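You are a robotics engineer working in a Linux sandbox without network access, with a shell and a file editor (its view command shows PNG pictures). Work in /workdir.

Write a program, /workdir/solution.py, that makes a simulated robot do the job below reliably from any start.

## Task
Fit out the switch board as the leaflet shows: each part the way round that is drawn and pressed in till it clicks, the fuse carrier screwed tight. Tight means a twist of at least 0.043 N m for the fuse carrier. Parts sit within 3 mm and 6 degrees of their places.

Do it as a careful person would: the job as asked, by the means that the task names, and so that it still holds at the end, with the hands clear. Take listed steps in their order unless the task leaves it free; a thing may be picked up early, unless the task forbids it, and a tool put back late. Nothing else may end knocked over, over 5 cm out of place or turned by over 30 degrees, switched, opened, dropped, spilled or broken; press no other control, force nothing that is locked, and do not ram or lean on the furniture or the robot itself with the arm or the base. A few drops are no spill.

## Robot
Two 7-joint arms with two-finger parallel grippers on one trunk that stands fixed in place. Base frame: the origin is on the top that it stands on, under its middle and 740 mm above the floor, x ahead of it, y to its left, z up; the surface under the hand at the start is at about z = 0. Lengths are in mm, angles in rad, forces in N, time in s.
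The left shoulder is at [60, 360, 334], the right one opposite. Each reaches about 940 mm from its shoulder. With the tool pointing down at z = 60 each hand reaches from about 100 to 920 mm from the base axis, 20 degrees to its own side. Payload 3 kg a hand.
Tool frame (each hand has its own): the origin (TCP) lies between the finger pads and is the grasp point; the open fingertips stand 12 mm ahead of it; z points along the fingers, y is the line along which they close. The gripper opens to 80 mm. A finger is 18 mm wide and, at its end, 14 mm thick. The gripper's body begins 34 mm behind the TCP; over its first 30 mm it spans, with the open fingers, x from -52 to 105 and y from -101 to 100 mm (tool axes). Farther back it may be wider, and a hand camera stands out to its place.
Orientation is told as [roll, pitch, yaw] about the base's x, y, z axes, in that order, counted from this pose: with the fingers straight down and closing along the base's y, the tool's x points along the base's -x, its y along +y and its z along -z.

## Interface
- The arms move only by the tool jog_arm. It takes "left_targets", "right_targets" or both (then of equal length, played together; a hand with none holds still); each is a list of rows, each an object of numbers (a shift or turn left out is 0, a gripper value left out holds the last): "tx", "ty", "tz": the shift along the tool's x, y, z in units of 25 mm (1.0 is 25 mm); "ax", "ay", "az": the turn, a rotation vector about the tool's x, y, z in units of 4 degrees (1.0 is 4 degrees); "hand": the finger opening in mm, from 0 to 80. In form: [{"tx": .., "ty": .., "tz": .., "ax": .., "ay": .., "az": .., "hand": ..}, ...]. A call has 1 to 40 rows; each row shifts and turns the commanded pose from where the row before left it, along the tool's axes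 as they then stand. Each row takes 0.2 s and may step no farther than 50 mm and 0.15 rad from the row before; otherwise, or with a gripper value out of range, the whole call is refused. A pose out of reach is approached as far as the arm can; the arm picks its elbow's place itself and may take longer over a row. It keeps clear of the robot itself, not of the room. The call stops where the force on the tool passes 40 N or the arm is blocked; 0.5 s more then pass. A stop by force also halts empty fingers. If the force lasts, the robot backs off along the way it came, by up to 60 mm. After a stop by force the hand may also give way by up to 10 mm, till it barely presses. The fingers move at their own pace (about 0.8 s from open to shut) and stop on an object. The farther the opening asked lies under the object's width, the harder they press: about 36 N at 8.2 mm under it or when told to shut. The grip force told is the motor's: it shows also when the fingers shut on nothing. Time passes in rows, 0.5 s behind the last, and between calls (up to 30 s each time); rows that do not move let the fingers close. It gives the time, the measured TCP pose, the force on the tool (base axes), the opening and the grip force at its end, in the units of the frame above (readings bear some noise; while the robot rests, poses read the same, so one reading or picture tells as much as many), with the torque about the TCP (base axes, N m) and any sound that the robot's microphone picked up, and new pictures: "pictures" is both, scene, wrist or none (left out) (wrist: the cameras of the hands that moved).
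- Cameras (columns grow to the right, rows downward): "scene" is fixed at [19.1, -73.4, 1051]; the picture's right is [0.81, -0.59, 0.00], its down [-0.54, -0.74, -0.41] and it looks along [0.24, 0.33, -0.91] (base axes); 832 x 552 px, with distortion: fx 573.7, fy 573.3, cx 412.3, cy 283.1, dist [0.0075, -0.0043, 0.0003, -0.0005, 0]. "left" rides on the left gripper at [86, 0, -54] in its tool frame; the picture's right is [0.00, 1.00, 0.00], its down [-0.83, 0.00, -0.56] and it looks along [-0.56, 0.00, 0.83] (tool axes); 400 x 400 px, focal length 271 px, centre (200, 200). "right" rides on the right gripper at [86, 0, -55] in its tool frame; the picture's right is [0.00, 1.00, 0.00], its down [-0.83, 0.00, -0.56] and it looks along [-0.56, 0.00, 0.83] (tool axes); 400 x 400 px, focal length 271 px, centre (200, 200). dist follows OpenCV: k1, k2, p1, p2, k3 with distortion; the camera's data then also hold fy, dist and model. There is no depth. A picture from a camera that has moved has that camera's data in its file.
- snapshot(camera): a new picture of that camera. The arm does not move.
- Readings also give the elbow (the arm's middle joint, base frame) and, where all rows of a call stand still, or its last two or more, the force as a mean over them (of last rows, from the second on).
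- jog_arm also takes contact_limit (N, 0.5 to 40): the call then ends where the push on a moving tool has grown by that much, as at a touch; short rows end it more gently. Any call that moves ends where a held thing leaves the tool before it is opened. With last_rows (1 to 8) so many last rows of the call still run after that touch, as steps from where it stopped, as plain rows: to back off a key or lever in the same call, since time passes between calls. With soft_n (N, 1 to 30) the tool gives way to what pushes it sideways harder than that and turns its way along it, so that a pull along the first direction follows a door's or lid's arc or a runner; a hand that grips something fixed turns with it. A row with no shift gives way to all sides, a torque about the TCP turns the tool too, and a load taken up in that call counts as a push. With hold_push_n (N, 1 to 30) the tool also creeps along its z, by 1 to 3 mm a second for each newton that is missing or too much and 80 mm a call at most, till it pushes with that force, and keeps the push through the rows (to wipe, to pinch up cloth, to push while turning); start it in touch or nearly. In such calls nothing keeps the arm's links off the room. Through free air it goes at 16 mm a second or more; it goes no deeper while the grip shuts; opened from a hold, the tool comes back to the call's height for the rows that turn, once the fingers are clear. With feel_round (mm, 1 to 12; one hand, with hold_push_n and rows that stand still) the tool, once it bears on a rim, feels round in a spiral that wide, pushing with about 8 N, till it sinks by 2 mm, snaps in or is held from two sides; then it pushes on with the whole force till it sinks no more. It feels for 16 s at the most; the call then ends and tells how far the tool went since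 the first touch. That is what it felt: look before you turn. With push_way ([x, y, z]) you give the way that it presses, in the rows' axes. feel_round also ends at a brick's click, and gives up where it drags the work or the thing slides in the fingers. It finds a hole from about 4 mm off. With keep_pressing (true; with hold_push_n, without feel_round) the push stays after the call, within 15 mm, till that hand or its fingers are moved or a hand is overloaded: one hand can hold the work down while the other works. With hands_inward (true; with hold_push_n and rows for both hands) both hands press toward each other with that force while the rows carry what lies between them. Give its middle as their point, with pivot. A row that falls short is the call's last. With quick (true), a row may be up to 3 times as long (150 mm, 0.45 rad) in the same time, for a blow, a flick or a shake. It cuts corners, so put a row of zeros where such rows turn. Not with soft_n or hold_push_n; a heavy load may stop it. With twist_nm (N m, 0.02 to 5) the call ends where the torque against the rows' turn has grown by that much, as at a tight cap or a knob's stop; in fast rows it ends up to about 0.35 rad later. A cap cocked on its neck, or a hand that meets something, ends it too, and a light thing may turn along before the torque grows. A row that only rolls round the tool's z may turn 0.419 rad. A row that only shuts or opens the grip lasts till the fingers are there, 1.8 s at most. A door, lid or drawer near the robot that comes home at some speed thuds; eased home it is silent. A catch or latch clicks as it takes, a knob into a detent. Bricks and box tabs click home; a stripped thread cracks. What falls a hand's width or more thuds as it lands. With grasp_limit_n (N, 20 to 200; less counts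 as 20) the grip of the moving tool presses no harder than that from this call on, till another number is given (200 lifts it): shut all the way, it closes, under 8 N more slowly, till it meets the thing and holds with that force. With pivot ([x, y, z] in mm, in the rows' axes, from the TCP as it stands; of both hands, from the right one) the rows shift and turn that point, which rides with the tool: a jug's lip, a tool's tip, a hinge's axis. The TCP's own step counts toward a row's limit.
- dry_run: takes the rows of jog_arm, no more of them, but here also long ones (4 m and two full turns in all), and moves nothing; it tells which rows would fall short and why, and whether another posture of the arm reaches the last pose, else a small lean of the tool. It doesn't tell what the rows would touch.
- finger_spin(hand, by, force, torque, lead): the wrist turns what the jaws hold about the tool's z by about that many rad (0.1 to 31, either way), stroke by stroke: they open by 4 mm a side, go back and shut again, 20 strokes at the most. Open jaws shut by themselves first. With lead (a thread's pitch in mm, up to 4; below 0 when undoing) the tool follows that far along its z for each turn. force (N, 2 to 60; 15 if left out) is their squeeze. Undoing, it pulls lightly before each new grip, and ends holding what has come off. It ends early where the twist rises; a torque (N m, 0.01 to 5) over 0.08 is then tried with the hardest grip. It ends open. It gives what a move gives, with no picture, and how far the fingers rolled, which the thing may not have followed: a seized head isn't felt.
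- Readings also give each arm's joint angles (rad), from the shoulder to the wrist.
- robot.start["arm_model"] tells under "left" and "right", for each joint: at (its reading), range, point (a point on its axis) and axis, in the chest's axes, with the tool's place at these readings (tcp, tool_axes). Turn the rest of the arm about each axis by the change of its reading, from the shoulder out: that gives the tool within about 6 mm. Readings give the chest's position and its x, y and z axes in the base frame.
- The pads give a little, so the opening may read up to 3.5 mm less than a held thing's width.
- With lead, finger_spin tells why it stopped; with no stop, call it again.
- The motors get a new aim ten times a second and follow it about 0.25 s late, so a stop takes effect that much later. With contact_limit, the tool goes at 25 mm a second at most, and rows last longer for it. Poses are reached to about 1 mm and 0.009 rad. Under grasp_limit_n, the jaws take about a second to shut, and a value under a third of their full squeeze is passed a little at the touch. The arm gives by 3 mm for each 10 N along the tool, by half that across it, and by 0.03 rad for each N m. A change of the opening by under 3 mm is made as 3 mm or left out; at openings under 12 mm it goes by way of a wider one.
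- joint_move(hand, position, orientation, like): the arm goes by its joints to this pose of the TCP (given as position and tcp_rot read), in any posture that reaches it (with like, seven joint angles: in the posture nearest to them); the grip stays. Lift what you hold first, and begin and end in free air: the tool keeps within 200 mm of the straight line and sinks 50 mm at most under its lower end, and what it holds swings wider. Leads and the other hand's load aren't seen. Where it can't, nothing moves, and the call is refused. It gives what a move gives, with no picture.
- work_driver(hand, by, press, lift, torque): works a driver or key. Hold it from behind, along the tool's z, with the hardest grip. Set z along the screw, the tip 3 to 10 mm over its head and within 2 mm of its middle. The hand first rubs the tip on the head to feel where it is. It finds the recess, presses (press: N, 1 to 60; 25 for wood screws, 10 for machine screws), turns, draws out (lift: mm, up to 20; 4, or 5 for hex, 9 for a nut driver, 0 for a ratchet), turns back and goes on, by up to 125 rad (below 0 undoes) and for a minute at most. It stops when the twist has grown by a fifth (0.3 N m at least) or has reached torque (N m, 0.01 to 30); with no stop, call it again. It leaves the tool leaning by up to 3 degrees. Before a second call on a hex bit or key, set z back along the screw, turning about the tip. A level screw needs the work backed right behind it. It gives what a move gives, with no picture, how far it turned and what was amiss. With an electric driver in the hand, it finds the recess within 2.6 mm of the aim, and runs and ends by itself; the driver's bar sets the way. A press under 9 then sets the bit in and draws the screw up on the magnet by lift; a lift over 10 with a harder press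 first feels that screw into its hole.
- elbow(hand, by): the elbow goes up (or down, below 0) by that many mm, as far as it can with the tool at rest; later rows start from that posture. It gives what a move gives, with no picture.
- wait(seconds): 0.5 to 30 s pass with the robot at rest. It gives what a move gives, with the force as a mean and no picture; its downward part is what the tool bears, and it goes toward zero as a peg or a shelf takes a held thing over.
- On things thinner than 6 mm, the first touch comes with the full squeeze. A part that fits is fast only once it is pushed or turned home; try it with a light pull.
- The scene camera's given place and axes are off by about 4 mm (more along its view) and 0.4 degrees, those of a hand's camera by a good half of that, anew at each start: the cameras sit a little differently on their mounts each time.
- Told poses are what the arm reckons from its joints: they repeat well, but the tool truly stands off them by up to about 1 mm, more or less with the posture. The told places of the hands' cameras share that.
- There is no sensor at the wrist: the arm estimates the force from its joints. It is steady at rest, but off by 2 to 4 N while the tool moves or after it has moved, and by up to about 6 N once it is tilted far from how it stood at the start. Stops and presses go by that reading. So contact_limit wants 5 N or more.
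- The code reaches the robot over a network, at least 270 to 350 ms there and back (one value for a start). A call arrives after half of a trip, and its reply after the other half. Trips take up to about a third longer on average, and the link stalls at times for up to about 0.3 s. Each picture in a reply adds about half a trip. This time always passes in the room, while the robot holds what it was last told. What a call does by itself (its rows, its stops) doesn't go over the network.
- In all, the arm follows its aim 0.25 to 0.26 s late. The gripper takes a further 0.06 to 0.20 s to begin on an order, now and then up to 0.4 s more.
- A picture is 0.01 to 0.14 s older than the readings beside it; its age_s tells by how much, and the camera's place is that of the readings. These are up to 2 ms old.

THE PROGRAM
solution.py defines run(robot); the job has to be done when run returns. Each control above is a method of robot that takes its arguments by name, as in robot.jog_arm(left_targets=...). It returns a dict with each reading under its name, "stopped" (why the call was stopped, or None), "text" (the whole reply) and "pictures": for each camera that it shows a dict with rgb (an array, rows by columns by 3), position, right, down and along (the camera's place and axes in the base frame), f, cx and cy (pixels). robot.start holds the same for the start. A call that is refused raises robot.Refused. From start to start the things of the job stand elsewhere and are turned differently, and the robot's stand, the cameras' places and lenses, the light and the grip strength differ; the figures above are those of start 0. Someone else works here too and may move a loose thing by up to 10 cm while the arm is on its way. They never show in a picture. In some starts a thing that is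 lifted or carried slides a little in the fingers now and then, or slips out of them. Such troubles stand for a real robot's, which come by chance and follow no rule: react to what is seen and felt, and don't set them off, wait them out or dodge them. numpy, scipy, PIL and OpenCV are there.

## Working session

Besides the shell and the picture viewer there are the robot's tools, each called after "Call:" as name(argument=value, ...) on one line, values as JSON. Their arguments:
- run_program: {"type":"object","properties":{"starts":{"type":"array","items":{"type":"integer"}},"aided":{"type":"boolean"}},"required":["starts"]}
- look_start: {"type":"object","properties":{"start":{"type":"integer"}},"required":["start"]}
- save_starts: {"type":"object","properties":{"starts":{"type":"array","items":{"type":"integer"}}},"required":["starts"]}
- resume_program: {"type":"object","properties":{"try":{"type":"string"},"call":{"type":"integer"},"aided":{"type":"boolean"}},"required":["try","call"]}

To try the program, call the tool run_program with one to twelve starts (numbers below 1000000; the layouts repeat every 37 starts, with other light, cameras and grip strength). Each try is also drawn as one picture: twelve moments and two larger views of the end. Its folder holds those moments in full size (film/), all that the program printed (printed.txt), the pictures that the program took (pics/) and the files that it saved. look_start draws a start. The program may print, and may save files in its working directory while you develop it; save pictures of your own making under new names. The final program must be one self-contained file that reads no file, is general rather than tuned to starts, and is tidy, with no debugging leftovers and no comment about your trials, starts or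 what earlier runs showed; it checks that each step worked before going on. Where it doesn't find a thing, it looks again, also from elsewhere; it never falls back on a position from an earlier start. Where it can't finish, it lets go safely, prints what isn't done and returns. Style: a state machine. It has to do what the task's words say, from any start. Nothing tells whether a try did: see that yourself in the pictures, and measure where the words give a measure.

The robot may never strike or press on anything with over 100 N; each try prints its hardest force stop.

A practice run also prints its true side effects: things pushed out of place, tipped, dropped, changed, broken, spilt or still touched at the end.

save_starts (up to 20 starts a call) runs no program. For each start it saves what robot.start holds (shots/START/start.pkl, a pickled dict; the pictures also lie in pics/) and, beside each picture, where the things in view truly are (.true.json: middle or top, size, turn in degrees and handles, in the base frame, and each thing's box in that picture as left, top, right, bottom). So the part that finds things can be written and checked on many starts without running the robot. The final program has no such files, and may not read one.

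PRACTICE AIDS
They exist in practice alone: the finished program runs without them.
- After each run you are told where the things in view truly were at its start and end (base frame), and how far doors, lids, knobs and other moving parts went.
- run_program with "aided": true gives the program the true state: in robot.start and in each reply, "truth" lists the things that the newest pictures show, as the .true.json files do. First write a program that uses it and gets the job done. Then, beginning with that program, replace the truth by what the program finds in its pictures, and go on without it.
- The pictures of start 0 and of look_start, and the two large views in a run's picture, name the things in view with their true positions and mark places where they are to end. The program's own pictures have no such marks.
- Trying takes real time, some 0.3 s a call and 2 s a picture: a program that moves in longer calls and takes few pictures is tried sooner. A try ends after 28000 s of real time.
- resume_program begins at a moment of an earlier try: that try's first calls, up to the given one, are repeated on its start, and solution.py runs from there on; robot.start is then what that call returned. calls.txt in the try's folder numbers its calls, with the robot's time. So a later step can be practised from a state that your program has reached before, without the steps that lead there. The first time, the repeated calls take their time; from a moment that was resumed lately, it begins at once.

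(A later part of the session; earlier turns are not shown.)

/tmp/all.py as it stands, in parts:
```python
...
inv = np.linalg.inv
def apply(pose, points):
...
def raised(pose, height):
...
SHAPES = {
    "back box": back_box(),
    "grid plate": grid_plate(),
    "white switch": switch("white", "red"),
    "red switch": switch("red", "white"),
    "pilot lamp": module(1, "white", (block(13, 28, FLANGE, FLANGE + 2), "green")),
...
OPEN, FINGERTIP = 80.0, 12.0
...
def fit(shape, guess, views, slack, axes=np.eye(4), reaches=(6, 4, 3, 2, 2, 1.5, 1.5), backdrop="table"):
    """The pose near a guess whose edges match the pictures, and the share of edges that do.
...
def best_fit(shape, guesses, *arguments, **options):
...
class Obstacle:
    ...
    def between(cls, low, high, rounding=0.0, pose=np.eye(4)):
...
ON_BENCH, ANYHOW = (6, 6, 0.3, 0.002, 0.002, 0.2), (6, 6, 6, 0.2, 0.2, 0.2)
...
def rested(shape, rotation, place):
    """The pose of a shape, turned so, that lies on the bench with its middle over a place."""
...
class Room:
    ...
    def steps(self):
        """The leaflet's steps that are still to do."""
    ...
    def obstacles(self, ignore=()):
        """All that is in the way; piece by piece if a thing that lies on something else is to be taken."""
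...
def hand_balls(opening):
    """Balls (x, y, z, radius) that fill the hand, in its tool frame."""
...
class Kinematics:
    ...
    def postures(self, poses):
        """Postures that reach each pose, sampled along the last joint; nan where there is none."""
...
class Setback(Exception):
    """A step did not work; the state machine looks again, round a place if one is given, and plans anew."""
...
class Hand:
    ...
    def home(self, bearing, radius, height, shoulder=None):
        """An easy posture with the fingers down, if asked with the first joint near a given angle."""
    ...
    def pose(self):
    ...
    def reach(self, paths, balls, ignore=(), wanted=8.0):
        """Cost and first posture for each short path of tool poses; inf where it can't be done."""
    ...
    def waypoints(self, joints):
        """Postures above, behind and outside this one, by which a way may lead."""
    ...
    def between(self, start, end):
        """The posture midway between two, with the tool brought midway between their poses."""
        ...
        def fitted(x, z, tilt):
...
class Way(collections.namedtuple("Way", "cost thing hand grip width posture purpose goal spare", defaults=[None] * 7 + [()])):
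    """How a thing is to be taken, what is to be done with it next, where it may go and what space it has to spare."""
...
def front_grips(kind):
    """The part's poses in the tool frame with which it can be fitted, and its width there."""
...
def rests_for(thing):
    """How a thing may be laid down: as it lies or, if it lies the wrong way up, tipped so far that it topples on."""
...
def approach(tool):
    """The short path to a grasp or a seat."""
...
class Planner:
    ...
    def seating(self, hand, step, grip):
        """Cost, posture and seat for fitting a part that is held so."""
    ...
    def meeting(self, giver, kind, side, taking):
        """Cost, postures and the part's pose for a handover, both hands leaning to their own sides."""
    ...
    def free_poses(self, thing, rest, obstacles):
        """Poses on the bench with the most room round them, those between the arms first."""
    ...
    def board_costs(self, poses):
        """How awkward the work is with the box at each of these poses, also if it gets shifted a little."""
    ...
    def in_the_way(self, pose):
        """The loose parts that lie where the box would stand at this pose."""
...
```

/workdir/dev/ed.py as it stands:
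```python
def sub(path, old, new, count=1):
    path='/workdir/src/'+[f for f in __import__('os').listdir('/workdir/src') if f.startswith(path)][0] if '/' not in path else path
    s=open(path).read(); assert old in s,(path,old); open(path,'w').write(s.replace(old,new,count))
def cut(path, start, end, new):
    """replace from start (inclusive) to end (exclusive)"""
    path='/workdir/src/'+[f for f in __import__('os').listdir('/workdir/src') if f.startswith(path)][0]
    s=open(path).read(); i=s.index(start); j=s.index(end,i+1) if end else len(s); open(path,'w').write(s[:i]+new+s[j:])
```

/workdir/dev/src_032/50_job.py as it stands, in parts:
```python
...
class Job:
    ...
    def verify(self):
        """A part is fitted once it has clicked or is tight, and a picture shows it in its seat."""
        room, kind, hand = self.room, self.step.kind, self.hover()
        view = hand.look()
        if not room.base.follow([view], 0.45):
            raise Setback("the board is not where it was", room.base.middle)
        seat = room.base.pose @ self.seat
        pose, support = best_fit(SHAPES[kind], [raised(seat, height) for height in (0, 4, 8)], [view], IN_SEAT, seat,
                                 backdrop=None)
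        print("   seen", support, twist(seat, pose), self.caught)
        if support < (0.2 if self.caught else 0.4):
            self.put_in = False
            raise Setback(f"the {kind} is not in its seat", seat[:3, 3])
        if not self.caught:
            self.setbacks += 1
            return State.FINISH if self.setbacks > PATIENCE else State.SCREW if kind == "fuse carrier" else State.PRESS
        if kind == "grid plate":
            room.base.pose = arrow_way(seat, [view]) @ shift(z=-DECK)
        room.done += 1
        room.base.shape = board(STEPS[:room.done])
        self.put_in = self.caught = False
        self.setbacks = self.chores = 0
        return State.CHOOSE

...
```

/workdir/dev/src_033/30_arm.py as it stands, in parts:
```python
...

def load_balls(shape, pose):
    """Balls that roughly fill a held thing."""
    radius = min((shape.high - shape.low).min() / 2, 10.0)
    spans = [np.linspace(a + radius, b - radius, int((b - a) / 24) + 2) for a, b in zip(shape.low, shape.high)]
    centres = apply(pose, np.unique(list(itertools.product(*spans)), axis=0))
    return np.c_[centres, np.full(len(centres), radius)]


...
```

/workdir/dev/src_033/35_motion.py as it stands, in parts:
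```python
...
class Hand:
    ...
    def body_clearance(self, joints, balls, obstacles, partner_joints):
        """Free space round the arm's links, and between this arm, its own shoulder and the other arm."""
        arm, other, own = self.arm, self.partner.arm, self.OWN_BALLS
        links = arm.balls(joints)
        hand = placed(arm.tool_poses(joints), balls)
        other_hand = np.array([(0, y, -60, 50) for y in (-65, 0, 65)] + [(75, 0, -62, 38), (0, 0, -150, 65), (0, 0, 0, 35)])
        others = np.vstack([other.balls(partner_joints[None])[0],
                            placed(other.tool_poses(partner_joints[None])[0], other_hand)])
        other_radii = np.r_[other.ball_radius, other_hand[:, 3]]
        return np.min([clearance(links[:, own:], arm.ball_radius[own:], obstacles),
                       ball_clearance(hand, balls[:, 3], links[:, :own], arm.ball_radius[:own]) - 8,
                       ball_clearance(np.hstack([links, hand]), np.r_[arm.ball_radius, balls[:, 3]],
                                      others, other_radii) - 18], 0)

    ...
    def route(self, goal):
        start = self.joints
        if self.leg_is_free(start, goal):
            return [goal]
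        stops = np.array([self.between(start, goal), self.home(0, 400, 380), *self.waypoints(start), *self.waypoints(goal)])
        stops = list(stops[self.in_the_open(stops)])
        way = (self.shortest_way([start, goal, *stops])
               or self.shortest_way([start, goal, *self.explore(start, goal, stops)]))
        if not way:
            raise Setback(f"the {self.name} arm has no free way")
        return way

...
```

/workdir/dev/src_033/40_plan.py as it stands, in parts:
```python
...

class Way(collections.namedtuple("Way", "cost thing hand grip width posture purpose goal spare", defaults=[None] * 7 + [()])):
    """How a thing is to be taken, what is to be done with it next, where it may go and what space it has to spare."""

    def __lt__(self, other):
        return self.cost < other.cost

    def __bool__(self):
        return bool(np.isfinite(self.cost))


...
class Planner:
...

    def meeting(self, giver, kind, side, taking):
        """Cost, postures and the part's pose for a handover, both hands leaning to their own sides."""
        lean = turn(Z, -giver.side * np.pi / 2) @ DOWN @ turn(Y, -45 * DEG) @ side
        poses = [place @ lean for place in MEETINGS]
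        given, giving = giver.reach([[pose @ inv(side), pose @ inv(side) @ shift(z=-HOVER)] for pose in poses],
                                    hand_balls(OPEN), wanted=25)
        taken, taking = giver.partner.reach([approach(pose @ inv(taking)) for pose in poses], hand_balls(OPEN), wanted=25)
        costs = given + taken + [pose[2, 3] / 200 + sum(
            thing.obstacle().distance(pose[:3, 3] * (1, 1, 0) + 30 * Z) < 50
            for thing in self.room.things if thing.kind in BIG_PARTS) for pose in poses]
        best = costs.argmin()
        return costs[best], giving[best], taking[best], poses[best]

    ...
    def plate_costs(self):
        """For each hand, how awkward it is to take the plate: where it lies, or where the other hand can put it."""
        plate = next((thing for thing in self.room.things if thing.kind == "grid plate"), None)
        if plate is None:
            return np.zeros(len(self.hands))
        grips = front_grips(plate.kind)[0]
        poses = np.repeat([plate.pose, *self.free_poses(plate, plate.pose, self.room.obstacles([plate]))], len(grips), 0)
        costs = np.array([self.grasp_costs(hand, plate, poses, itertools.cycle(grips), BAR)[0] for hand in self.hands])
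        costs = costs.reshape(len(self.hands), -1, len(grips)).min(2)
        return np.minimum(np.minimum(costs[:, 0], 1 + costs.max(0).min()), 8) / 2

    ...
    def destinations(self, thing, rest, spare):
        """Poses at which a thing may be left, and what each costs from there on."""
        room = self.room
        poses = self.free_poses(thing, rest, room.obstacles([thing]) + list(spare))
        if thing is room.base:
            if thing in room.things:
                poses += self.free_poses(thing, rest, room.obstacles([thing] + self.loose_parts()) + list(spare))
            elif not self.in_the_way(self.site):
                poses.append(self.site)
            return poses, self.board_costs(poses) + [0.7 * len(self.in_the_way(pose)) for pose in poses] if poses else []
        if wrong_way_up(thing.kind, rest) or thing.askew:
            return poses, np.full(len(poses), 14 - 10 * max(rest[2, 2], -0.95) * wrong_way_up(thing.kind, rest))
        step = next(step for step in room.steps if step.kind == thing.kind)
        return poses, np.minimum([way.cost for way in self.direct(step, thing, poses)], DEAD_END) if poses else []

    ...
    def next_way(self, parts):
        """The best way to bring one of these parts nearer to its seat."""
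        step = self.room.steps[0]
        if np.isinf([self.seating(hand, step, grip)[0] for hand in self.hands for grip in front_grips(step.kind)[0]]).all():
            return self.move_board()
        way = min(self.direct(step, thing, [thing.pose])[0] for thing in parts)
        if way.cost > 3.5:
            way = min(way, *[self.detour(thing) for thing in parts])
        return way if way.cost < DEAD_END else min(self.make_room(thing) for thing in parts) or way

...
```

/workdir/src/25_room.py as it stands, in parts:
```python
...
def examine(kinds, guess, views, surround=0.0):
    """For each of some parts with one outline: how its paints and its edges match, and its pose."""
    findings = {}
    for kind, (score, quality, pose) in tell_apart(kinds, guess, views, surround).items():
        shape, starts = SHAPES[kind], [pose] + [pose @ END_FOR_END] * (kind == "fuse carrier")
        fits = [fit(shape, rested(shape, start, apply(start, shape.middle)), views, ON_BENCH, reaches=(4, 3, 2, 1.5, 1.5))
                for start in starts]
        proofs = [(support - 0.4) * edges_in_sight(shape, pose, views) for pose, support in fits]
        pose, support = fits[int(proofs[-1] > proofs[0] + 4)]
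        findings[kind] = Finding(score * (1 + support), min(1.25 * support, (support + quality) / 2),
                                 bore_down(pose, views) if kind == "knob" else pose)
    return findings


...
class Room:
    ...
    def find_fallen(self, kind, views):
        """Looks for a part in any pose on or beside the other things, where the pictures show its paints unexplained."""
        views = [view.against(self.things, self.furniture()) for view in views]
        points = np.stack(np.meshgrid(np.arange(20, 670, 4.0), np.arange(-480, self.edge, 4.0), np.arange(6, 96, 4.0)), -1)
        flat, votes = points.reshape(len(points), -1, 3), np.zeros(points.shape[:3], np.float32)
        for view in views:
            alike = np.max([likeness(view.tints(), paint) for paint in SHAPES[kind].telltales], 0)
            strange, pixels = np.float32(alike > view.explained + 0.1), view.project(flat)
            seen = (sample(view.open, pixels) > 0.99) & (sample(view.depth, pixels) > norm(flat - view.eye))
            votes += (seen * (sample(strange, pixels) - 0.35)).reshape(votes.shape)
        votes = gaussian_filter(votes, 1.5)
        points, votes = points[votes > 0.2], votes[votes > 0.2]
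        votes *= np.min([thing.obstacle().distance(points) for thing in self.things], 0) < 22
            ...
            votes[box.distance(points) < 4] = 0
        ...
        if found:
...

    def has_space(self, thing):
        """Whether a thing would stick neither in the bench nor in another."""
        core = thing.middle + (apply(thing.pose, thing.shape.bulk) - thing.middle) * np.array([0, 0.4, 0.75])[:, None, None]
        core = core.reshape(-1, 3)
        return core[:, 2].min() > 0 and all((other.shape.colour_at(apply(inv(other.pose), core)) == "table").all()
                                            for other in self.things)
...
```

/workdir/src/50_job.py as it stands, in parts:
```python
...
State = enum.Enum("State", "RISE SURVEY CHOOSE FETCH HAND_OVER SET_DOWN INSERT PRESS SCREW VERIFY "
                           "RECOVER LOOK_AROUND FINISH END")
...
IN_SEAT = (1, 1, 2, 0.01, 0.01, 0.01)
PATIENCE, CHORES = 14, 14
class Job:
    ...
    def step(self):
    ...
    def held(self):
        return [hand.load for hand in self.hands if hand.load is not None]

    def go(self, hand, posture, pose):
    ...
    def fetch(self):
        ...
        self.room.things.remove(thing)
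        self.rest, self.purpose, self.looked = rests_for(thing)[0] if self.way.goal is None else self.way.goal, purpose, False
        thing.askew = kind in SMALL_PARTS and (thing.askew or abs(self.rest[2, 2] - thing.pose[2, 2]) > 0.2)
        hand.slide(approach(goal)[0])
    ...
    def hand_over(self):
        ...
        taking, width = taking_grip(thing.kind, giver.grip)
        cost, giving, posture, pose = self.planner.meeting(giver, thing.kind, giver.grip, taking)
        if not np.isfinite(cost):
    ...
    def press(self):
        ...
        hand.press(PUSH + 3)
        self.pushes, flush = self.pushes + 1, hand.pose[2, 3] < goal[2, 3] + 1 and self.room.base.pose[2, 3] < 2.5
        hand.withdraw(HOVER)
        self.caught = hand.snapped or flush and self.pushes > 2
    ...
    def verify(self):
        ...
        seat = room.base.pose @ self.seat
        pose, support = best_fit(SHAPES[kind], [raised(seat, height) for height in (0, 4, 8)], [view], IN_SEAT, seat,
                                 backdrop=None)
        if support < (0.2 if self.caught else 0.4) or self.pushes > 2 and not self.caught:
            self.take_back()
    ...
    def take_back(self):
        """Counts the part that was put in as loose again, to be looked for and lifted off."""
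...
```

```bash
cd /workdir && cat > /tmp/e.py <<'E'
exec(open('dev/ed.py').read())
sub('25','''        fits = [fit(shape, rested(shape, start, apply(start, shape.middle)), views, ON_BENCH, reaches=(4, 3, 2, 1.5, 1.5))
                for start in starts]
''','''        starts = [rested(shape, start, apply(start, shape.middle)) for start in starts]
        fits = [fit(shape, start, views, ON_BENCH, reaches=(4, 3, 2, 1.5, 1.5)) for start in starts]
''')
sub('25','''"""Looks for a part in any pose on or beside the other things, where the pictures show its paints unexplained."""''','''"""Looks for a part in any pose on or beside the other things, where its paints show unexplained."""''')
sub('25','''        points = np.stack(np.meshgrid(np.arange(20, 670, 4.0), np.arange(-480, self.edge, 4.0), np.arange(6, 96, 4.0)), -1)
''','''        spans = (20, 670), (-480, self.edge), (6, 96)
        points = np.stack(np.meshgrid(*[np.arange(*span, 4.0) for span in spans]), -1)
''')
sub('25','''        core = thing.middle + (apply(thing.pose, thing.shape.bulk) - thing.middle) * np.array([0, 0.4, 0.75])[:, None, None]
        core = core.reshape(-1, 3)
''','''        spokes = apply(thing.pose, thing.shape.bulk) - thing.middle
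        core = thing.middle + np.vstack([share * spokes for share in (0, 0.4, 0.75)])
''')
sub('35','''        other_hand = np.array([(0, y, -60, 50) for y in (-65, 0, 65)] + [(75, 0, -62, 38), (0, 0, -150, 65), (0, 0, 0, 35)])
''','')
sub('35','''[0], other_hand)])
        other_radii = np.r_[other.ball_radius, other_hand[:, 3]]''','''[0], ROUGH_HAND)])
        other_radii = np.r_[other.ball_radius, ROUGH_HAND[:, 3]]''')
sub('30','''def load_balls(''','''ROUGH_HAND = np.array([(0, y, -60, 50) for y in (-65, 0, 65)] + [(75, 0, -62, 38), (0, 0, -150, 65), (0, 0, 0, 35)])


def load_balls(''')
sub('35','''        stops = np.array([self.between(start, goal), self.home(0, 400, 380), *self.waypoints(start), *self.waypoints(goal)])
''','''        stops = np.array([self.between(start, goal), self.home(0, 400, 380),
                          *self.waypoints(start), *self.waypoints(goal)])
''')
sub('40','''class Way(collections.namedtuple("Way", "cost thing hand grip width posture purpose goal spare", defaults=[None] * 7 + [()])):
    """How a thing is to be taken, what is to be done with it next, where it may go and what space it has to spare."""
''','''class Way(collections.namedtuple("Way", "cost thing hand grip width posture purpose goal spare",
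                                 defaults=[None] * 7 + [()])):
    """How a thing is to be taken, what is done with it next, where it may go and what space it must leave free."""
''')
sub('40','def meeting(self, giver, kind, side, taking):','def meeting(self, giver, side, taking):')
sub('40','''        taken, taking = giver.partner.reach([approach(pose @ inv(taking)) for pose in poses], hand_balls(OPEN), wanted=25)
''','''        taken, postures = giver.partner.reach([approach(pose @ inv(taking)) for pose in poses],
                                              hand_balls(OPEN), wanted=25)
''')
sub('40','return costs[best], giving[best], taking[best], poses[best]','return costs[best], giving[best], postures[best], poses[best]')
sub('50','self.planner.meeting(giver, thing.kind, giver.grip, taking)','self.planner.meeting(giver, giver.grip, taking)')
sub('40','''        poses = np.repeat([plate.pose, *self.free_poses(plate, plate.pose, self.room.obstacles([plate]))], len(grips), 0)
''','''        places = [plate.pose, *self.free_poses(plate, plate.pose, self.room.obstacles([plate]))]
        poses = np.repeat(places, len(grips), 0)
''')
sub('40','''            return poses, self.board_costs(poses) + [0.7 * len(self.in_the_way(pose)) for pose in poses] if poses else []
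''','''            clearing = [0.7 * len(self.in_the_way(pose)) for pose in poses]
            return poses, self.board_costs(poses) + clearing if poses else []
''')
sub('40','''        if np.isinf([self.seating(hand, step, grip)[0] for hand in self.hands for grip in front_grips(step.kind)[0]]).all():
''','''        grips = front_grips(step.kind)[0]
        if np.isinf([self.seating(hand, step, grip)[0] for hand in self.hands for grip in grips]).all():
''')
sub('50','''        self.rest, self.purpose, self.looked = rests_for(thing)[0] if self.way.goal is None else self.way.goal, purpose, False
''','''        self.rest = rests_for(thing)[0] if self.way.goal is None else self.way.goal
        self.purpose, self.looked = purpose, False
''')
sub('50','''        pose, support = best_fit(SHAPES[kind], [raised(seat, height) for height in (0, 4, 8)], [view], IN_SEAT, seat,
                                 backdrop=None)
''','''        guesses = [raised(seat, height) for height in (0, 4, 8)]
        _, support = best_fit(SHAPES[kind], guesses, [view], IN_SEAT, seat, backdrop=None)
''')
sub('50','''        self.pushes, flush = self.pushes + 1, hand.pose[2, 3] < goal[2, 3] + 1 and self.room.base.pose[2, 3] < 2.5
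''','''        self.pushes += 1
        flush = hand.pose[2, 3] < goal[2, 3] + 1 and self.room.base.pose[2, 3] < 2.5
''')
E
python3 /tmp/e.py; awk 'length>120{print FILENAME":"FNR": "length}' src/*.py; sed -n '/def verify/,$p' src/50_job.py; python3 dev/mk.py
```

```text
    def verify(self):
        """A part is fitted once it has clicked or is tight, and a picture shows it in its seat."""
        room, kind, hand = self.room, self.step.kind, self.hover()
        view = hand.look()
        if not room.base.follow([view], 0.45):
            if kind == "grid plate" and not self.caught:
                self.take_back()
            raise Setback("the board is not where it was", room.base.middle)
        seat = room.base.pose @ self.seat
        guesses = [raised(seat, height) for height in (0, 4, 8)]
        _, support = best_fit(SHAPES[kind], guesses, [view], IN_SEAT, seat, backdrop=None)
        if support < (0.2 if self.caught else 0.4) or self.pushes > 2 and not self.caught:
            self.take_back()
            raise Setback(f"the {kind} is not in its seat", seat[:3, 3])
        if not self.caught:
            self.setbacks += 1
            return State.FINISH if self.setbacks > PATIENCE else State.SCREW if kind == "fuse carrier" else State.PRESS
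        if kind == "grid plate":
            room.base.pose = arrow_way(seat, [view]) @ shift(z=-DECK)
        room.done += 1
        room.base.shape = board(STEPS[:room.done])
        self.put_in = self.caught = False
        self.setbacks = self.chores = 0
        return State.CHOOSE

    # Trouble

    def take_back(self):
        """Counts the part that was put in as loose again, to be looked for and lifted off."""
        base = self.room.base
        self.put_in = self.caught = False
        if self.step.kind == "grid plate":
            base.kind, base.shape = "back box", SHAPES["back box"]
            base.pose = rested(base.shape, base.pose, base.middle)
        self.room.fallen.add(self.step.kind)

    def recover(self):
        if self.setbacks > PATIENCE:
            return State.FINISH
        hand = self.worker
        if hand is not None:
            _, free, lowest = hand.headroom(hand.joints[None])
            if free[0] < 10 or lowest[0] < 45:
                hand.withdraw(50)
        if isinstance(self.setback, Missing) or self.setbacks % 5 == 0 and not self.holder:
            return State.SURVEY
        self.place = self.setback.place
        return State.CHOOSE if self.place is None else State.LOOK_AROUND

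    def finish(self):
        for step in self.room.steps:
            print(f"Not done: the {step.kind} is not fitted.")
        if self.holder:
            hand = self.holder
            try:
                self.set_down()
            except Setback:
                hand.lower(hand.pose[2, 3])
                hand.set_fingers(min(hand.opening + 10, OPEN))
                hand.load = None
                hand.withdraw(HOVER)
        for hand in self.hands:
            hand.park()
        return State.END


def run(robot):
    Job(robot).work()
```

```bash
cd /workdir && cat > /tmp/e.py <<'E'
exec(open('dev/ed.py').read())
cut('50','        if support < (0.2 if self.caught else 0.4) or','        if kind == "grid plate":\n            room.base.pose = arrow_way','''        if not self.caught:
            if support < 0.4 or self.pushes > 2:
                self.take_back()
                raise Setback(f"the {kind} is not in its seat", seat[:3, 3])
            self.setbacks += 1
            return State.FINISH if self.setbacks > PATIENCE else State.SCREW if kind == "fuse carrier" else State.PRESS
        if support < 0.2:
            raise Setback(f"the {kind} does not show in its seat", seat[:3, 3])
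''')
sub('50','''        self.put_in = self.caught = False
        if self.step.kind == "grid plate":''','''        self.put_in = False
        if self.step.kind == "grid plate":''')
sub('50','''        return [hand.load for hand in self.hands if hand.load is not None]
''','''        """The parts that are neither loose nor fitted."""
        return [hand.load for hand in self.hands if hand.load is not None] + self.room.steps[:self.put_in]
''')
sub('50','self.room.steps[:self.put_in]','self.room.steps[:1] * self.put_in')
E
python3 /tmp/e.py; grep -h "seen" runs/03[1-3]*/trace.txt | awk '{print substr($2,1,4)}' | sort -n | head -8 | tr '\n' ' '; python3 dev/mk.py && cp -r src dev/src_034
```

```text
0.34 0.49 0.50 0.50 0.52 0.53 0.54 0.54 
```

Call:
run_program(starts=[53,93,91,94,95,97], aided=true)

```text
start 53: the program ran to its end; ended at 1582 s after 759 calls; force stops 0; side effects: none; picture: runs/034_start53/film.png
truly, at the start (base frame, mm): wooden back box middle [378.0, 323.0, 25.0], turned -92.0 degrees; grid plate middle [450.0, 547.0, 8.0], turned -88.0 degrees; white switch middle [201.0, 235.0, 11.0], turned -111.0 degrees; white switch middle [345.0, 24.0, 11.0], turned 6.0 degrees; white switch middle [229.0, 317.0, 11.0], turned 7.0 degrees; white switch middle [61.0, 100.0, 11.0], turned -84.0 degrees; fan regulator middle [434.0, 143.0, 22.0], turned -93.0 degrees; socket module middle [333.0, 109.0, 16.0], turned -140.0 degrees; red switch middle [260.0, 74.0, 11.0], turned 21.0 degrees; pilot lamp middle [149.0, 87.0, 11.0], turned -85.0 degrees; fuse holder middle [505.0, 256.0, 11.0], turned 101.0 degrees; charging port middle [166.0, 155.0, 11.0], turned -26.0 degrees; fuse carrier middle [230.0, 646.0, 8.0], turned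 -8.0 degrees; fuse stand middle [263.0, 585.0, 12.0], turned -90.0 degrees; leaflet middle [648.0, 362.0, 133.0], turned -90.0 degrees; drive middle [382.0, 795.0, 58.0], turned -180.0 degrees
truly, at the end (base frame, mm): wooden back box middle [375.0, 323.0, 25.0], turned -91.0 degrees; grid plate middle [375.0, 323.0, 50.0], turned -91.0 degrees; white switch middle [413.0, 334.0, 55.0], turned -92.0 degrees; white switch middle [413.0, 358.0, 55.0], turned -92.0 degrees; white switch middle [414.0, 381.0, 55.0], turned -91.0 degrees; white switch middle [412.0, 311.0, 54.0], turned -91.0 degrees; fan regulator middle [411.0, 275.0, 58.0], turned -91.0 degrees; socket module middle [339.0, 371.0, 52.0], turned -91.0 degrees; red switch middle [339.0, 336.0, 54.0], turned -91.0 degrees; pilot lamp middle [338.0, 312.0, 54.0], turned -91.0 degrees; fuse holder middle [337.0, 289.0, 52.0], turned -91.0 degrees; charging port middle [337.0, 265.0, 53.0], turned -92.0 degrees; fuse carrier middle [337.0, 289.0, 66.0], turned -120.0 degrees; regulator knob middle [411.0, 275.0, 77.0], turned 101.0 degrees; fuse stand middle [263.0, 585.0, 12.0], turned -90.0 degrees; key chart middle [587.0, -310.0, 133.0], turned -90.0 degrees
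END #746 1582s fitted 13 cpu 157

start 93: the program ran to its end; ended at 1678 s after 786 calls; force stops 0; side effects: none; picture: runs/034_start93/film.png
truly, at the start (base frame, mm): wooden back box middle [358.0, 430.0, 25.0], turned -90.0 degrees; grid plate middle [422.0, 646.0, 8.0], turned -87.0 degrees; white switch middle [487.0, 482.0, 11.0], turned 30.0 degrees; white switch middle [213.0, 530.0, 11.0], turned 91.0 degrees; white switch middle [433.0, 141.0, 11.0], turned 162.0 degrees; white switch middle [529.0, 106.0, 11.0], turned 167.0 degrees; fan regulator middle [360.0, 254.0, 22.0], turned 97.0 degrees; socket module middle [288.0, 265.0, 16.0], turned -166.0 degrees; red switch middle [158.0, 255.0, 11.0], turned -14.0 degrees; pilot lamp middle [368.0, 113.0, 11.0], turned 158.0 degrees; fuse holder middle [179.0, 418.0, 11.0], turned -161.0 degrees; charging port middle [196.0, 69.0, 11.0], turned -21.0 degrees; fuse carrier middle [99.0, 690.0, 8.0], turned -20.0 degrees; regulator knob middle [306.0, 754.0, 8.0], turned -1.0 degrees; key chart middle [587.0, -210.0, 133.0], turned -90.0 degrees; fuse stand middle [263.0, 685.0, 12.0], turned -90.0 degrees
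truly, at the end (base frame, mm): wooden back box middle [419.0, 689.0, 25.0], turned 136.0 degrees; grid plate middle [419.0, 689.0, 50.0], turned 136.0 degrees; white switch middle [402.0, 654.0, 55.0], turned 136.0 degrees; white switch middle [385.0, 671.0, 55.0], turned 136.0 degrees; white switch middle [435.0, 621.0, 55.0], turned 136.0 degrees; white switch middle [419.0, 638.0, 55.0], turned 136.0 degrees; fan regulator middle [359.0, 695.0, 58.0], turned 136.0 degrees; socket module middle [478.0, 683.0, 52.0], turned 136.0 degrees; red switch middle [453.0, 707.0, 55.0], turned 136.0 degrees; pilot lamp middle [436.0, 724.0, 53.0], turned 136.0 degrees; fuse holder middle [419.0, 740.0, 53.0], turned 136.0 degrees; charging port middle [403.0, 756.0, 53.0], turned 136.0 degrees; fuse carrier middle [419.0, 740.0, 67.0], turned -85.0 degrees; regulator knob middle [360.0, 695.0, 76.0], turned 3.0 degrees; fuse stand middle [263.0, 685.0, 12.0], turned -90.0 degrees
END #780 1678s fitted 13 cpu 171

start 91: the program ran to its end; ended at 1386 s after 681 calls; force stops 0; side effects: none; picture: runs/034_start91/film.png
truly, at the start (base frame, mm): wooden back box middle [358.0, 230.0, 25.0], turned -90.0 degrees; grid plate middle [422.0, 544.0, 8.0], turned 178.0 degrees; white switch middle [423.0, 17.0, 11.0], turned 87.0 degrees; white switch middle [115.0, 50.0, 11.0], turned -46.0 degrees; white switch middle [203.0, 110.0, 11.0], turned -167.0 degrees; white switch middle [170.0, -47.0, 11.0], turned -89.0 degrees; fan regulator middle [425.0, -162.0, 22.0], turned -20.0 degrees; socket module middle [493.0, 303.0, 16.0], turned -50.0 degrees; red switch middle [483.0, 130.0, 11.0], turned 81.0 degrees; pilot lamp middle [282.0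, -150.0, 11.0], turned -90.0 degrees; fuse holder middle [313.0, -27.0, 11.0], turned 40.0 degrees; charging port middle [195.0, 189.0, 11.0], turned 115.0 degrees; fuse carrier middle [210.0, 288.0, 8.0], turned -66.0 degrees; regulator knob middle [231.0, 362.0, 8.0], turned -144.0 degrees; leaflet middle [648.0, 232.0, 133.0], turned -91.0 degrees; key cap middle [356.0, -195.0, 7.0], turned -113.0 degrees
truly, at the end (base frame, mm): wooden back box middle [357.0, 226.0, 25.0], turned -90.0 degrees; grid plate middle [357.0, 226.0, 50.0], turned 91.0 degrees; white switch middle [320.0, 167.0, 54.0], turned 91.0 degrees; white switch middle [320.0, 237.0, 55.0], turned 91.0 degrees; white switch middle [320.0, 214.0, 55.0], turned 90.0 degrees; white switch middle [320.0, 190.0, 55.0], turned 91.0 degrees; fan regulator middle [319.0, 272.0, 58.0], turned 91.0 degrees; socket module middle [394.0, 179.0, 52.0], turned 91.0 degrees; red switch middle [394.0, 214.0, 55.0], turned 91.0 degrees; pilot lamp middle [394.0, 238.0, 54.0], turned 91.0 degrees; fuse holder middle [394.0, 261.0, 52.0], turned 91.0 degrees; charging port middle [393.0, 285.0, 53.0], turned 90.0 degrees; fuse carrier middle [394.0, 261.0, 66.0], turned -125.0 degrees; regulator knob middle [319.0, 272.0, 77.0], turned 151.0 degrees; drive middle [382.0, 695.0, 58.0], turned -180.0 degrees; wireless adaptor middle [276.0, 695.0, 28.0], turned -90.0 degrees
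END #679 1386s fitted 13 cpu 138

start 94: the program ran to its end; ended at 1263 s after 655 calls; force stops 0; side effects: none; picture: runs/034_start94/film.png
truly, at the start (base frame, mm): wooden back box middle [358.0, 130.0, 25.0], turned -90.0 degrees; grid plate middle [421.0, 353.0, 8.0], turned -96.0 degrees; white switch middle [230.0, 291.0, 11.0], turned 32.0 degrees; white switch middle [190.0, -18.0, 11.0], turned -12.0 degrees; white switch middle [484.0, 120.0, 11.0], turned -55.0 degrees; white switch middle [371.0, -222.0, 11.0], turned 95.0 degrees; fan regulator middle [603.0, -175.0, 22.0], turned -49.0 degrees; socket module middle [370.0, -68.0, 16.0], turned -141.0 degrees; red switch middle [218.0, 67.0, 11.0], turned 133.0 degrees; pilot lamp middle [269.0, -62.0, 11.0], turned -128.0 degrees; fuse holder middle [70.0, 64.0, 11.0], turned 82.0 degrees; charging port middle [268.0, -198.0, 11.0], turned -116.0 degrees; fuse carrier middle [493.0, 191.0, 8.0], turned -176.0 degrees; regulator knob middle [184.0, 388.0, 8.0], turned 130.0 degrees; leaflet middle [633.0, 100.0, 133.0], turned -90.0 degrees; key chart middle [587.0, -510.0, 133.0], turned -90.0 degrees
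truly, at the end (base frame, mm): wooden back box middle [358.0, 130.0, 25.0], turned -89.0 degrees; grid plate middle [358.0, 130.0, 50.0], turned -89.0 degrees; white switch middle [395.0, 119.0, 55.0], turned -89.0 degrees; white switch middle [395.0, 142.0, 55.0], turned -89.0 degrees; white switch middle [394.0, 189.0, 55.0], turned -89.0 degrees; white switch middle [394.0, 166.0, 55.0], turned -89.0 degrees; fan regulator middle [395.0, 83.0, 58.0], turned -89.0 degrees; socket module middle [320.0, 176.0, 52.0], turned -89.0 degrees; red switch middle [321.0, 141.0, 55.0], turned -89.0 degrees; pilot lamp middle [321.0, 117.0, 54.0], turned -89.0 degrees; fuse holder middle [321.0, 94.0, 53.0], turned -89.0 degrees; charging port middle [322.0, 70.0, 52.0], turned -88.0 degrees; fuse carrier middle [321.0, 94.0, 67.0], turned 147.0 degrees; regulator knob middle [395.0, 83.0, 77.0], turned 51.0 degrees; network card middle [328.0, 694.0, 36.0], turned -180.0 degrees; drive middle [382.0, 595.0, 58.0], turned -180.0 degrees
END #653 1263s fitted 13 cpu 83

start 95: the program ran to its end; ended at 1394 s after 728 calls; force stops 0; side effects: none; picture: runs/034_start95/film.png
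truly, at the start (base frame, mm): wooden back box middle [382.0, 201.0, 25.0], turned 84.0 degrees; grid plate middle [402.0, 427.0, 8.0], turned 9.0 degrees; white switch middle [263.0, -20.0, 11.0], turned -88.0 degrees; white switch middle [365.0, 12.0, 11.0], turned 0.0 degrees; white switch middle [458.0, -17.0, 11.0], turned 28.0 degrees; white switch middle [477.0, -254.0, 11.0], turned 48.0 degrees; fan regulator middle [244.0, 61.0, 22.0], turned 40.0 degrees; socket module middle [277.0, -127.0, 16.0], turned -74.0 degrees; red switch middle [196.0, -45.0, 11.0], turned -43.0 degrees; pilot lamp middle [205.0, -121.0, 11.0], turned 44.0 degrees; fuse holder middle [110.0, -130.0, 11.0], turned 75.0 degrees; charging port middle [245.0, 255.0, 11.0], turned -17.0 degrees; fuse carrier middle [106.0, 179.0, 8.0], turned -47.0 degrees; regulator knob middle [159.0, 152.0, 8.0], turned 68.0 degrees; leaflet middle [646.0, 129.0, 133.0], turned -92.0 degrees; drive middle [382.0, 595.0, 58.0], turned -180.0 degrees
truly, at the end (base frame, mm): wooden back box middle [383.0, 201.0, 25.0], turned 84.0 degrees; grid plate middle [383.0, 201.0, 50.0], turned -96.0 degrees; white switch middle [418.0, 185.0, 54.0], turned -95.0 degrees; white switch middle [424.0, 232.0, 54.0], turned -96.0 degrees; white switch middle [426.0, 255.0, 54.0], turned -96.0 degrees; white switch middle [421.0, 208.0, 55.0], turned -96.0 degrees; fan regulator middle [415.0, 150.0, 58.0], turned -96.0 degrees; socket module middle [351.0, 251.0, 53.0], turned -96.0 degrees; red switch middle [348.0, 216.0, 54.0], turned -96.0 degrees; pilot lamp middle [345.0, 193.0, 54.0], turned 84.0 degrees; fuse holder middle [342.0, 170.0, 53.0], turned -96.0 degrees; charging port middle [340.0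, 146.0, 53.0], turned -96.0 degrees; fuse carrier middle [342.0, 170.0, 67.0], turned -108.0 degrees; regulator knob middle [415.0, 150.0, 77.0], turned -17.0 degrees; network card middle [329.0, 694.0, 36.0], turned 180.0 degrees; drive middle [382.0, 595.0, 58.0], turned -180.0 degrees
END #718 1394s fitted 13 cpu 98

start 97: the program ran to its end; ended at 1294 s after 647 calls; force stops 0; side effects: none; picture: runs/034_start97/film.png
truly, at the start (base frame, mm): wooden back box middle [366.0, 88.0, 25.0], turned -94.0 degrees; grid plate middle [405.0, 312.0, 8.0], turned -81.0 degrees; white switch middle [331.0, -51.0, 11.0], turned 30.0 degrees; white switch middle [464.0, -169.0, 11.0], turned 87.0 degrees; white switch middle [372.0, -169.0, 11.0], turned -135.0 degrees; white switch middle [356.0, -259.0, 11.0], turned 24.0 degrees; fan regulator middle [498.0, 38.0, 22.0], turned -170.0 degrees; socket module middle [423.0, -72.0, 16.0], turned 106.0 degrees; red switch middle [110.0, 32.0, 11.0], turned 180.0 degrees; pilot lamp middle [182.0, -200.0, 11.0], turned 61.0 degrees; fuse holder middle [226.0, 132.0, 11.0], turned 67.0 degrees; charging port middle [107.0, -119.0, 11.0], turned 139.0 degrees; fuse carrier middle [174.0, 199.0, 8.0], turned 71.0 degrees; regulator knob middle [250.0, -122.0, 8.0], turned -137.0 degrees; leaflet middle [644.0, 63.0, 133.0], turned -92.0 degrees; key cap middle [356.0, -345.0, 7.0], turned -113.0 degrees
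truly, at the end (base frame, mm): wooden back box middle [363.0, 90.0, 25.0], turned -96.0 degrees; grid plate middle [363.0, 90.0, 50.0], turned -96.0 degrees; white switch middle [399.0, 74.0, 54.0], turned -96.0 degrees; white switch middle [404.0, 121.0, 55.0], turned -96.0 degrees; white switch middle [407.0, 144.0, 55.0], turned -96.0 degrees; white switch middle [402.0, 97.0, 55.0], turned -96.0 degrees; fan regulator middle [395.0, 39.0, 58.0], turned -96.0 degrees; socket module middle [332.0, 140.0, 53.0], turned -96.0 degrees; red switch middle [328.0, 105.0, 55.0], turned -96.0 degrees; pilot lamp middle [326.0, 82.0, 54.0], turned -96.0 degrees; fuse holder middle [323.0, 58.0, 53.0], turned -96.0 degrees; charging port middle [321.0, 35.0, 53.0], turned -96.0 degrees; fuse carrier middle [323.0, 58.0, 66.0], turned -53.0 degrees; regulator knob middle [395.0, 39.0, 77.0], turned -113.0 degrees; network card middle [328.0, 644.0, 36.0], turned -180.0 degrees; drive middle [382.0, 645.0, 58.0], turned -180.0 degrees
END #647 1293s fitted 13 cpu 65
```

```bash
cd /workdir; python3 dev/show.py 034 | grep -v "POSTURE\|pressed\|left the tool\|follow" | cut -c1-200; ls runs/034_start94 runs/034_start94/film
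```

```text
== 034_start53
  Ri Su Fe Se Fe Se Fe Se Fe Se Fe Se Fe In Ve:plat Fe Ha In Ve:swit Fe Ha In Ve:swit Fe Se Fe Ha In Ve:swit Fe Se Fe
#302 FETCH: the white switch slipped out of the fingers
  Re Lo Fe Ha In Ve:swit Fe In Ve:regu Fe In Ve:sock Fe Ha In Ve:swit Fe Ha In Ve:lamp Fe Se Fe Ha In
#550 INSERT: the fuse holder slipped out of the fingers
  Re Lo Fe Ha In Ve:hold Fe Ha
#614 HAND_OVER: the left arm refused a move: it found no way there; nothing moved
  Re Ha In Ve:port Fe Ha
#663 HAND_OVER: the left arm refused a move: it found no way there; nothing moved
  Re Ha In Sc Ve:carr Fe Se Fe In Ve:knob Fi
#744 END #746 1582s fitted 13 cpu 157
== 034_start91
  Ri Su Fe Se Fe Se Fe Se Fe Se Fe In Ve:plat Fe Ha In Ve:swit Fe Ha In Ve:swit Fe Ha In Ve:swit Fe Se Fe Ha In Ve:swit Fe In Ve:regu Fe Se Fe In Ve:sock Fe Se Fe
#389 FETCH: the red switch slipped out of the fingers
  Re Lo Fe Ha In Ve:swit Fe Ha In Ve:lamp Fe Ha In Ve:hold Fe Se Fe Ha In
  Ve:port Pr Ve:port Fe Ha In Sc Ve:carr Fe In Ve:knob Fi
#677 END #679 1386s fitted 13 cpu 138
== 034_start93
  Ri Su Fe Se Fe Se Fe Se Fe In Ve:plat Fe Se Fe Ha In Ve:swit Fe Ha In Ve:swit Fe Se Fe Ha In Ve:swit Fe Se Fe Ha In
  Ve:swit Fe Se Fe In Ve:regu Fe In Ve:sock Fe Se Fe Ha In Ve:swit Fe Ha In Ve:lamp Fe Se Fe Ha In
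#544 INSERT: the fuse holder slipped out of the fingers
  Re Lo Fe Se Fe Ha In Ve:hold Fe Ha In Ve:port Fe
#663 FETCH: the left hand touched something on its way to the fuse carrier
  Re Lo
  Fe
#673 FETCH: the fuse carrier is not where it was
  Re Lo
  Fe Se Fe Ha In Sc Ve:carr Fe Se Fe In Ve:knob Fi
#779 END #780 1678s fitted 13 cpu 171
== 034_start94
  Ri Su Fe Se Fe Se Fe In Ve:plat Fe Ha In Ve:swit Fe Ha In Ve:swit Fe Ha In
  Ve:swit Pr Ve:swit Fe Se Fe Ha In Ve:swit Fe Se Fe In Ve:regu Fe In Ve:sock Fe Se Fe Ha In
  Ve:swit Pr Ve:swit Fe Ha In Ve:lamp Fe Se Fe Ha In Ve:hold Fe Ha In
  Ve:port Pr Ve:port Fe Ha In Sc Ve:carr Fe Se Fe In Ve:knob Fi
#652 END #653 1263s fitted 13 cpu 83
== 034_start95
  Ri Su Fe
#34 FETCH: the grid plate is not where it was
  Re Lo
  Fe In Ve:plat Fe Ha In
  Ve:swit Pr Ve:swit Fe Se Fe Ha In Ve:swit Fe Se Fe Ha In
  Ve:swit Pr Ve:swit Fe Se Fe Ha In Ve:swit Fe In
  Ve:regu Fe In
#359 INSERT: the right arm refused a move: it found no way there; nothing moved
  Re In
#360 INSERT: the right arm refused a move: it found no way there; nothing moved
  Re In Ve:sock Fe Ha In Ve:swit Fe Ha In Ve:lamp Fe Ha In Ve:hold Fe
#525  #525 jog_arm None {'right hand out of reach, approached as far as the arm can': "row 1 (row 1: the arm would meet the robot's body; short by 5.0 mm and 0.0 rad)"} F [0.6
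#526  #526 jog_arm None {'right hand out of reach, approached as far as the arm can': "row 1 (row 1: the arm would meet the robot's body; short by 5.0 mm and 0.0 rad)"} F [0.6
#526 FETCH: the right hand touched something on its way to the charging port
  Re Lo Fe Se Fe Ha In
  Ve:port Pr Ve:port Fe
#609 FETCH: the fuse carrier is not where it was
  Re Lo Fe
#619 FETCH: the fuse carrier is not where it was
  Re Lo
  Fe Se Fe Ha In Sc Ve:carr Fe Fe In Ve:knob Fi
#717 END #718 1394s fitted 13 cpu 98
== 034_start97
  Ri Su Fe In Ve:plat Fe Ha In Ve:swit Fe Ha In Ve:swit Fe Ha In Ve:swit Fe Se Fe Ha In Ve:swit Fe In Ve:regu Fe In Ve:sock Fe Se Fe Ha In
  Ve:swit Pr Ve:swit Fe Ha In Ve:lamp Fe Se Fe
#423 FETCH: the fuse holder slipped out of the fingers
  Re Lo Fe Ha In
#460 INSERT: the fuse holder slipped out of the fingers
  Re Lo Fe Se Fe Ha In Ve:hold Fe Ha In Ve:port Fe Ha In Sc Ve:carr Fe In Ve:knob Fi
#645 END #647 1293s fitted 13 cpu 65
runs/034_start94:
calls.txt
film
film.png
log.pkl
pics
printed.txt
solution.py
trace.txt

runs/034_start94/film:
00_0s.png
01_42s.png
02_95s.png
03_149s.png
04_211s.png
05_295s.png
06_409s.png
07_562s.png
08_774s.png
09_907s.png
10_1064s.png
11_1263s.png
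```

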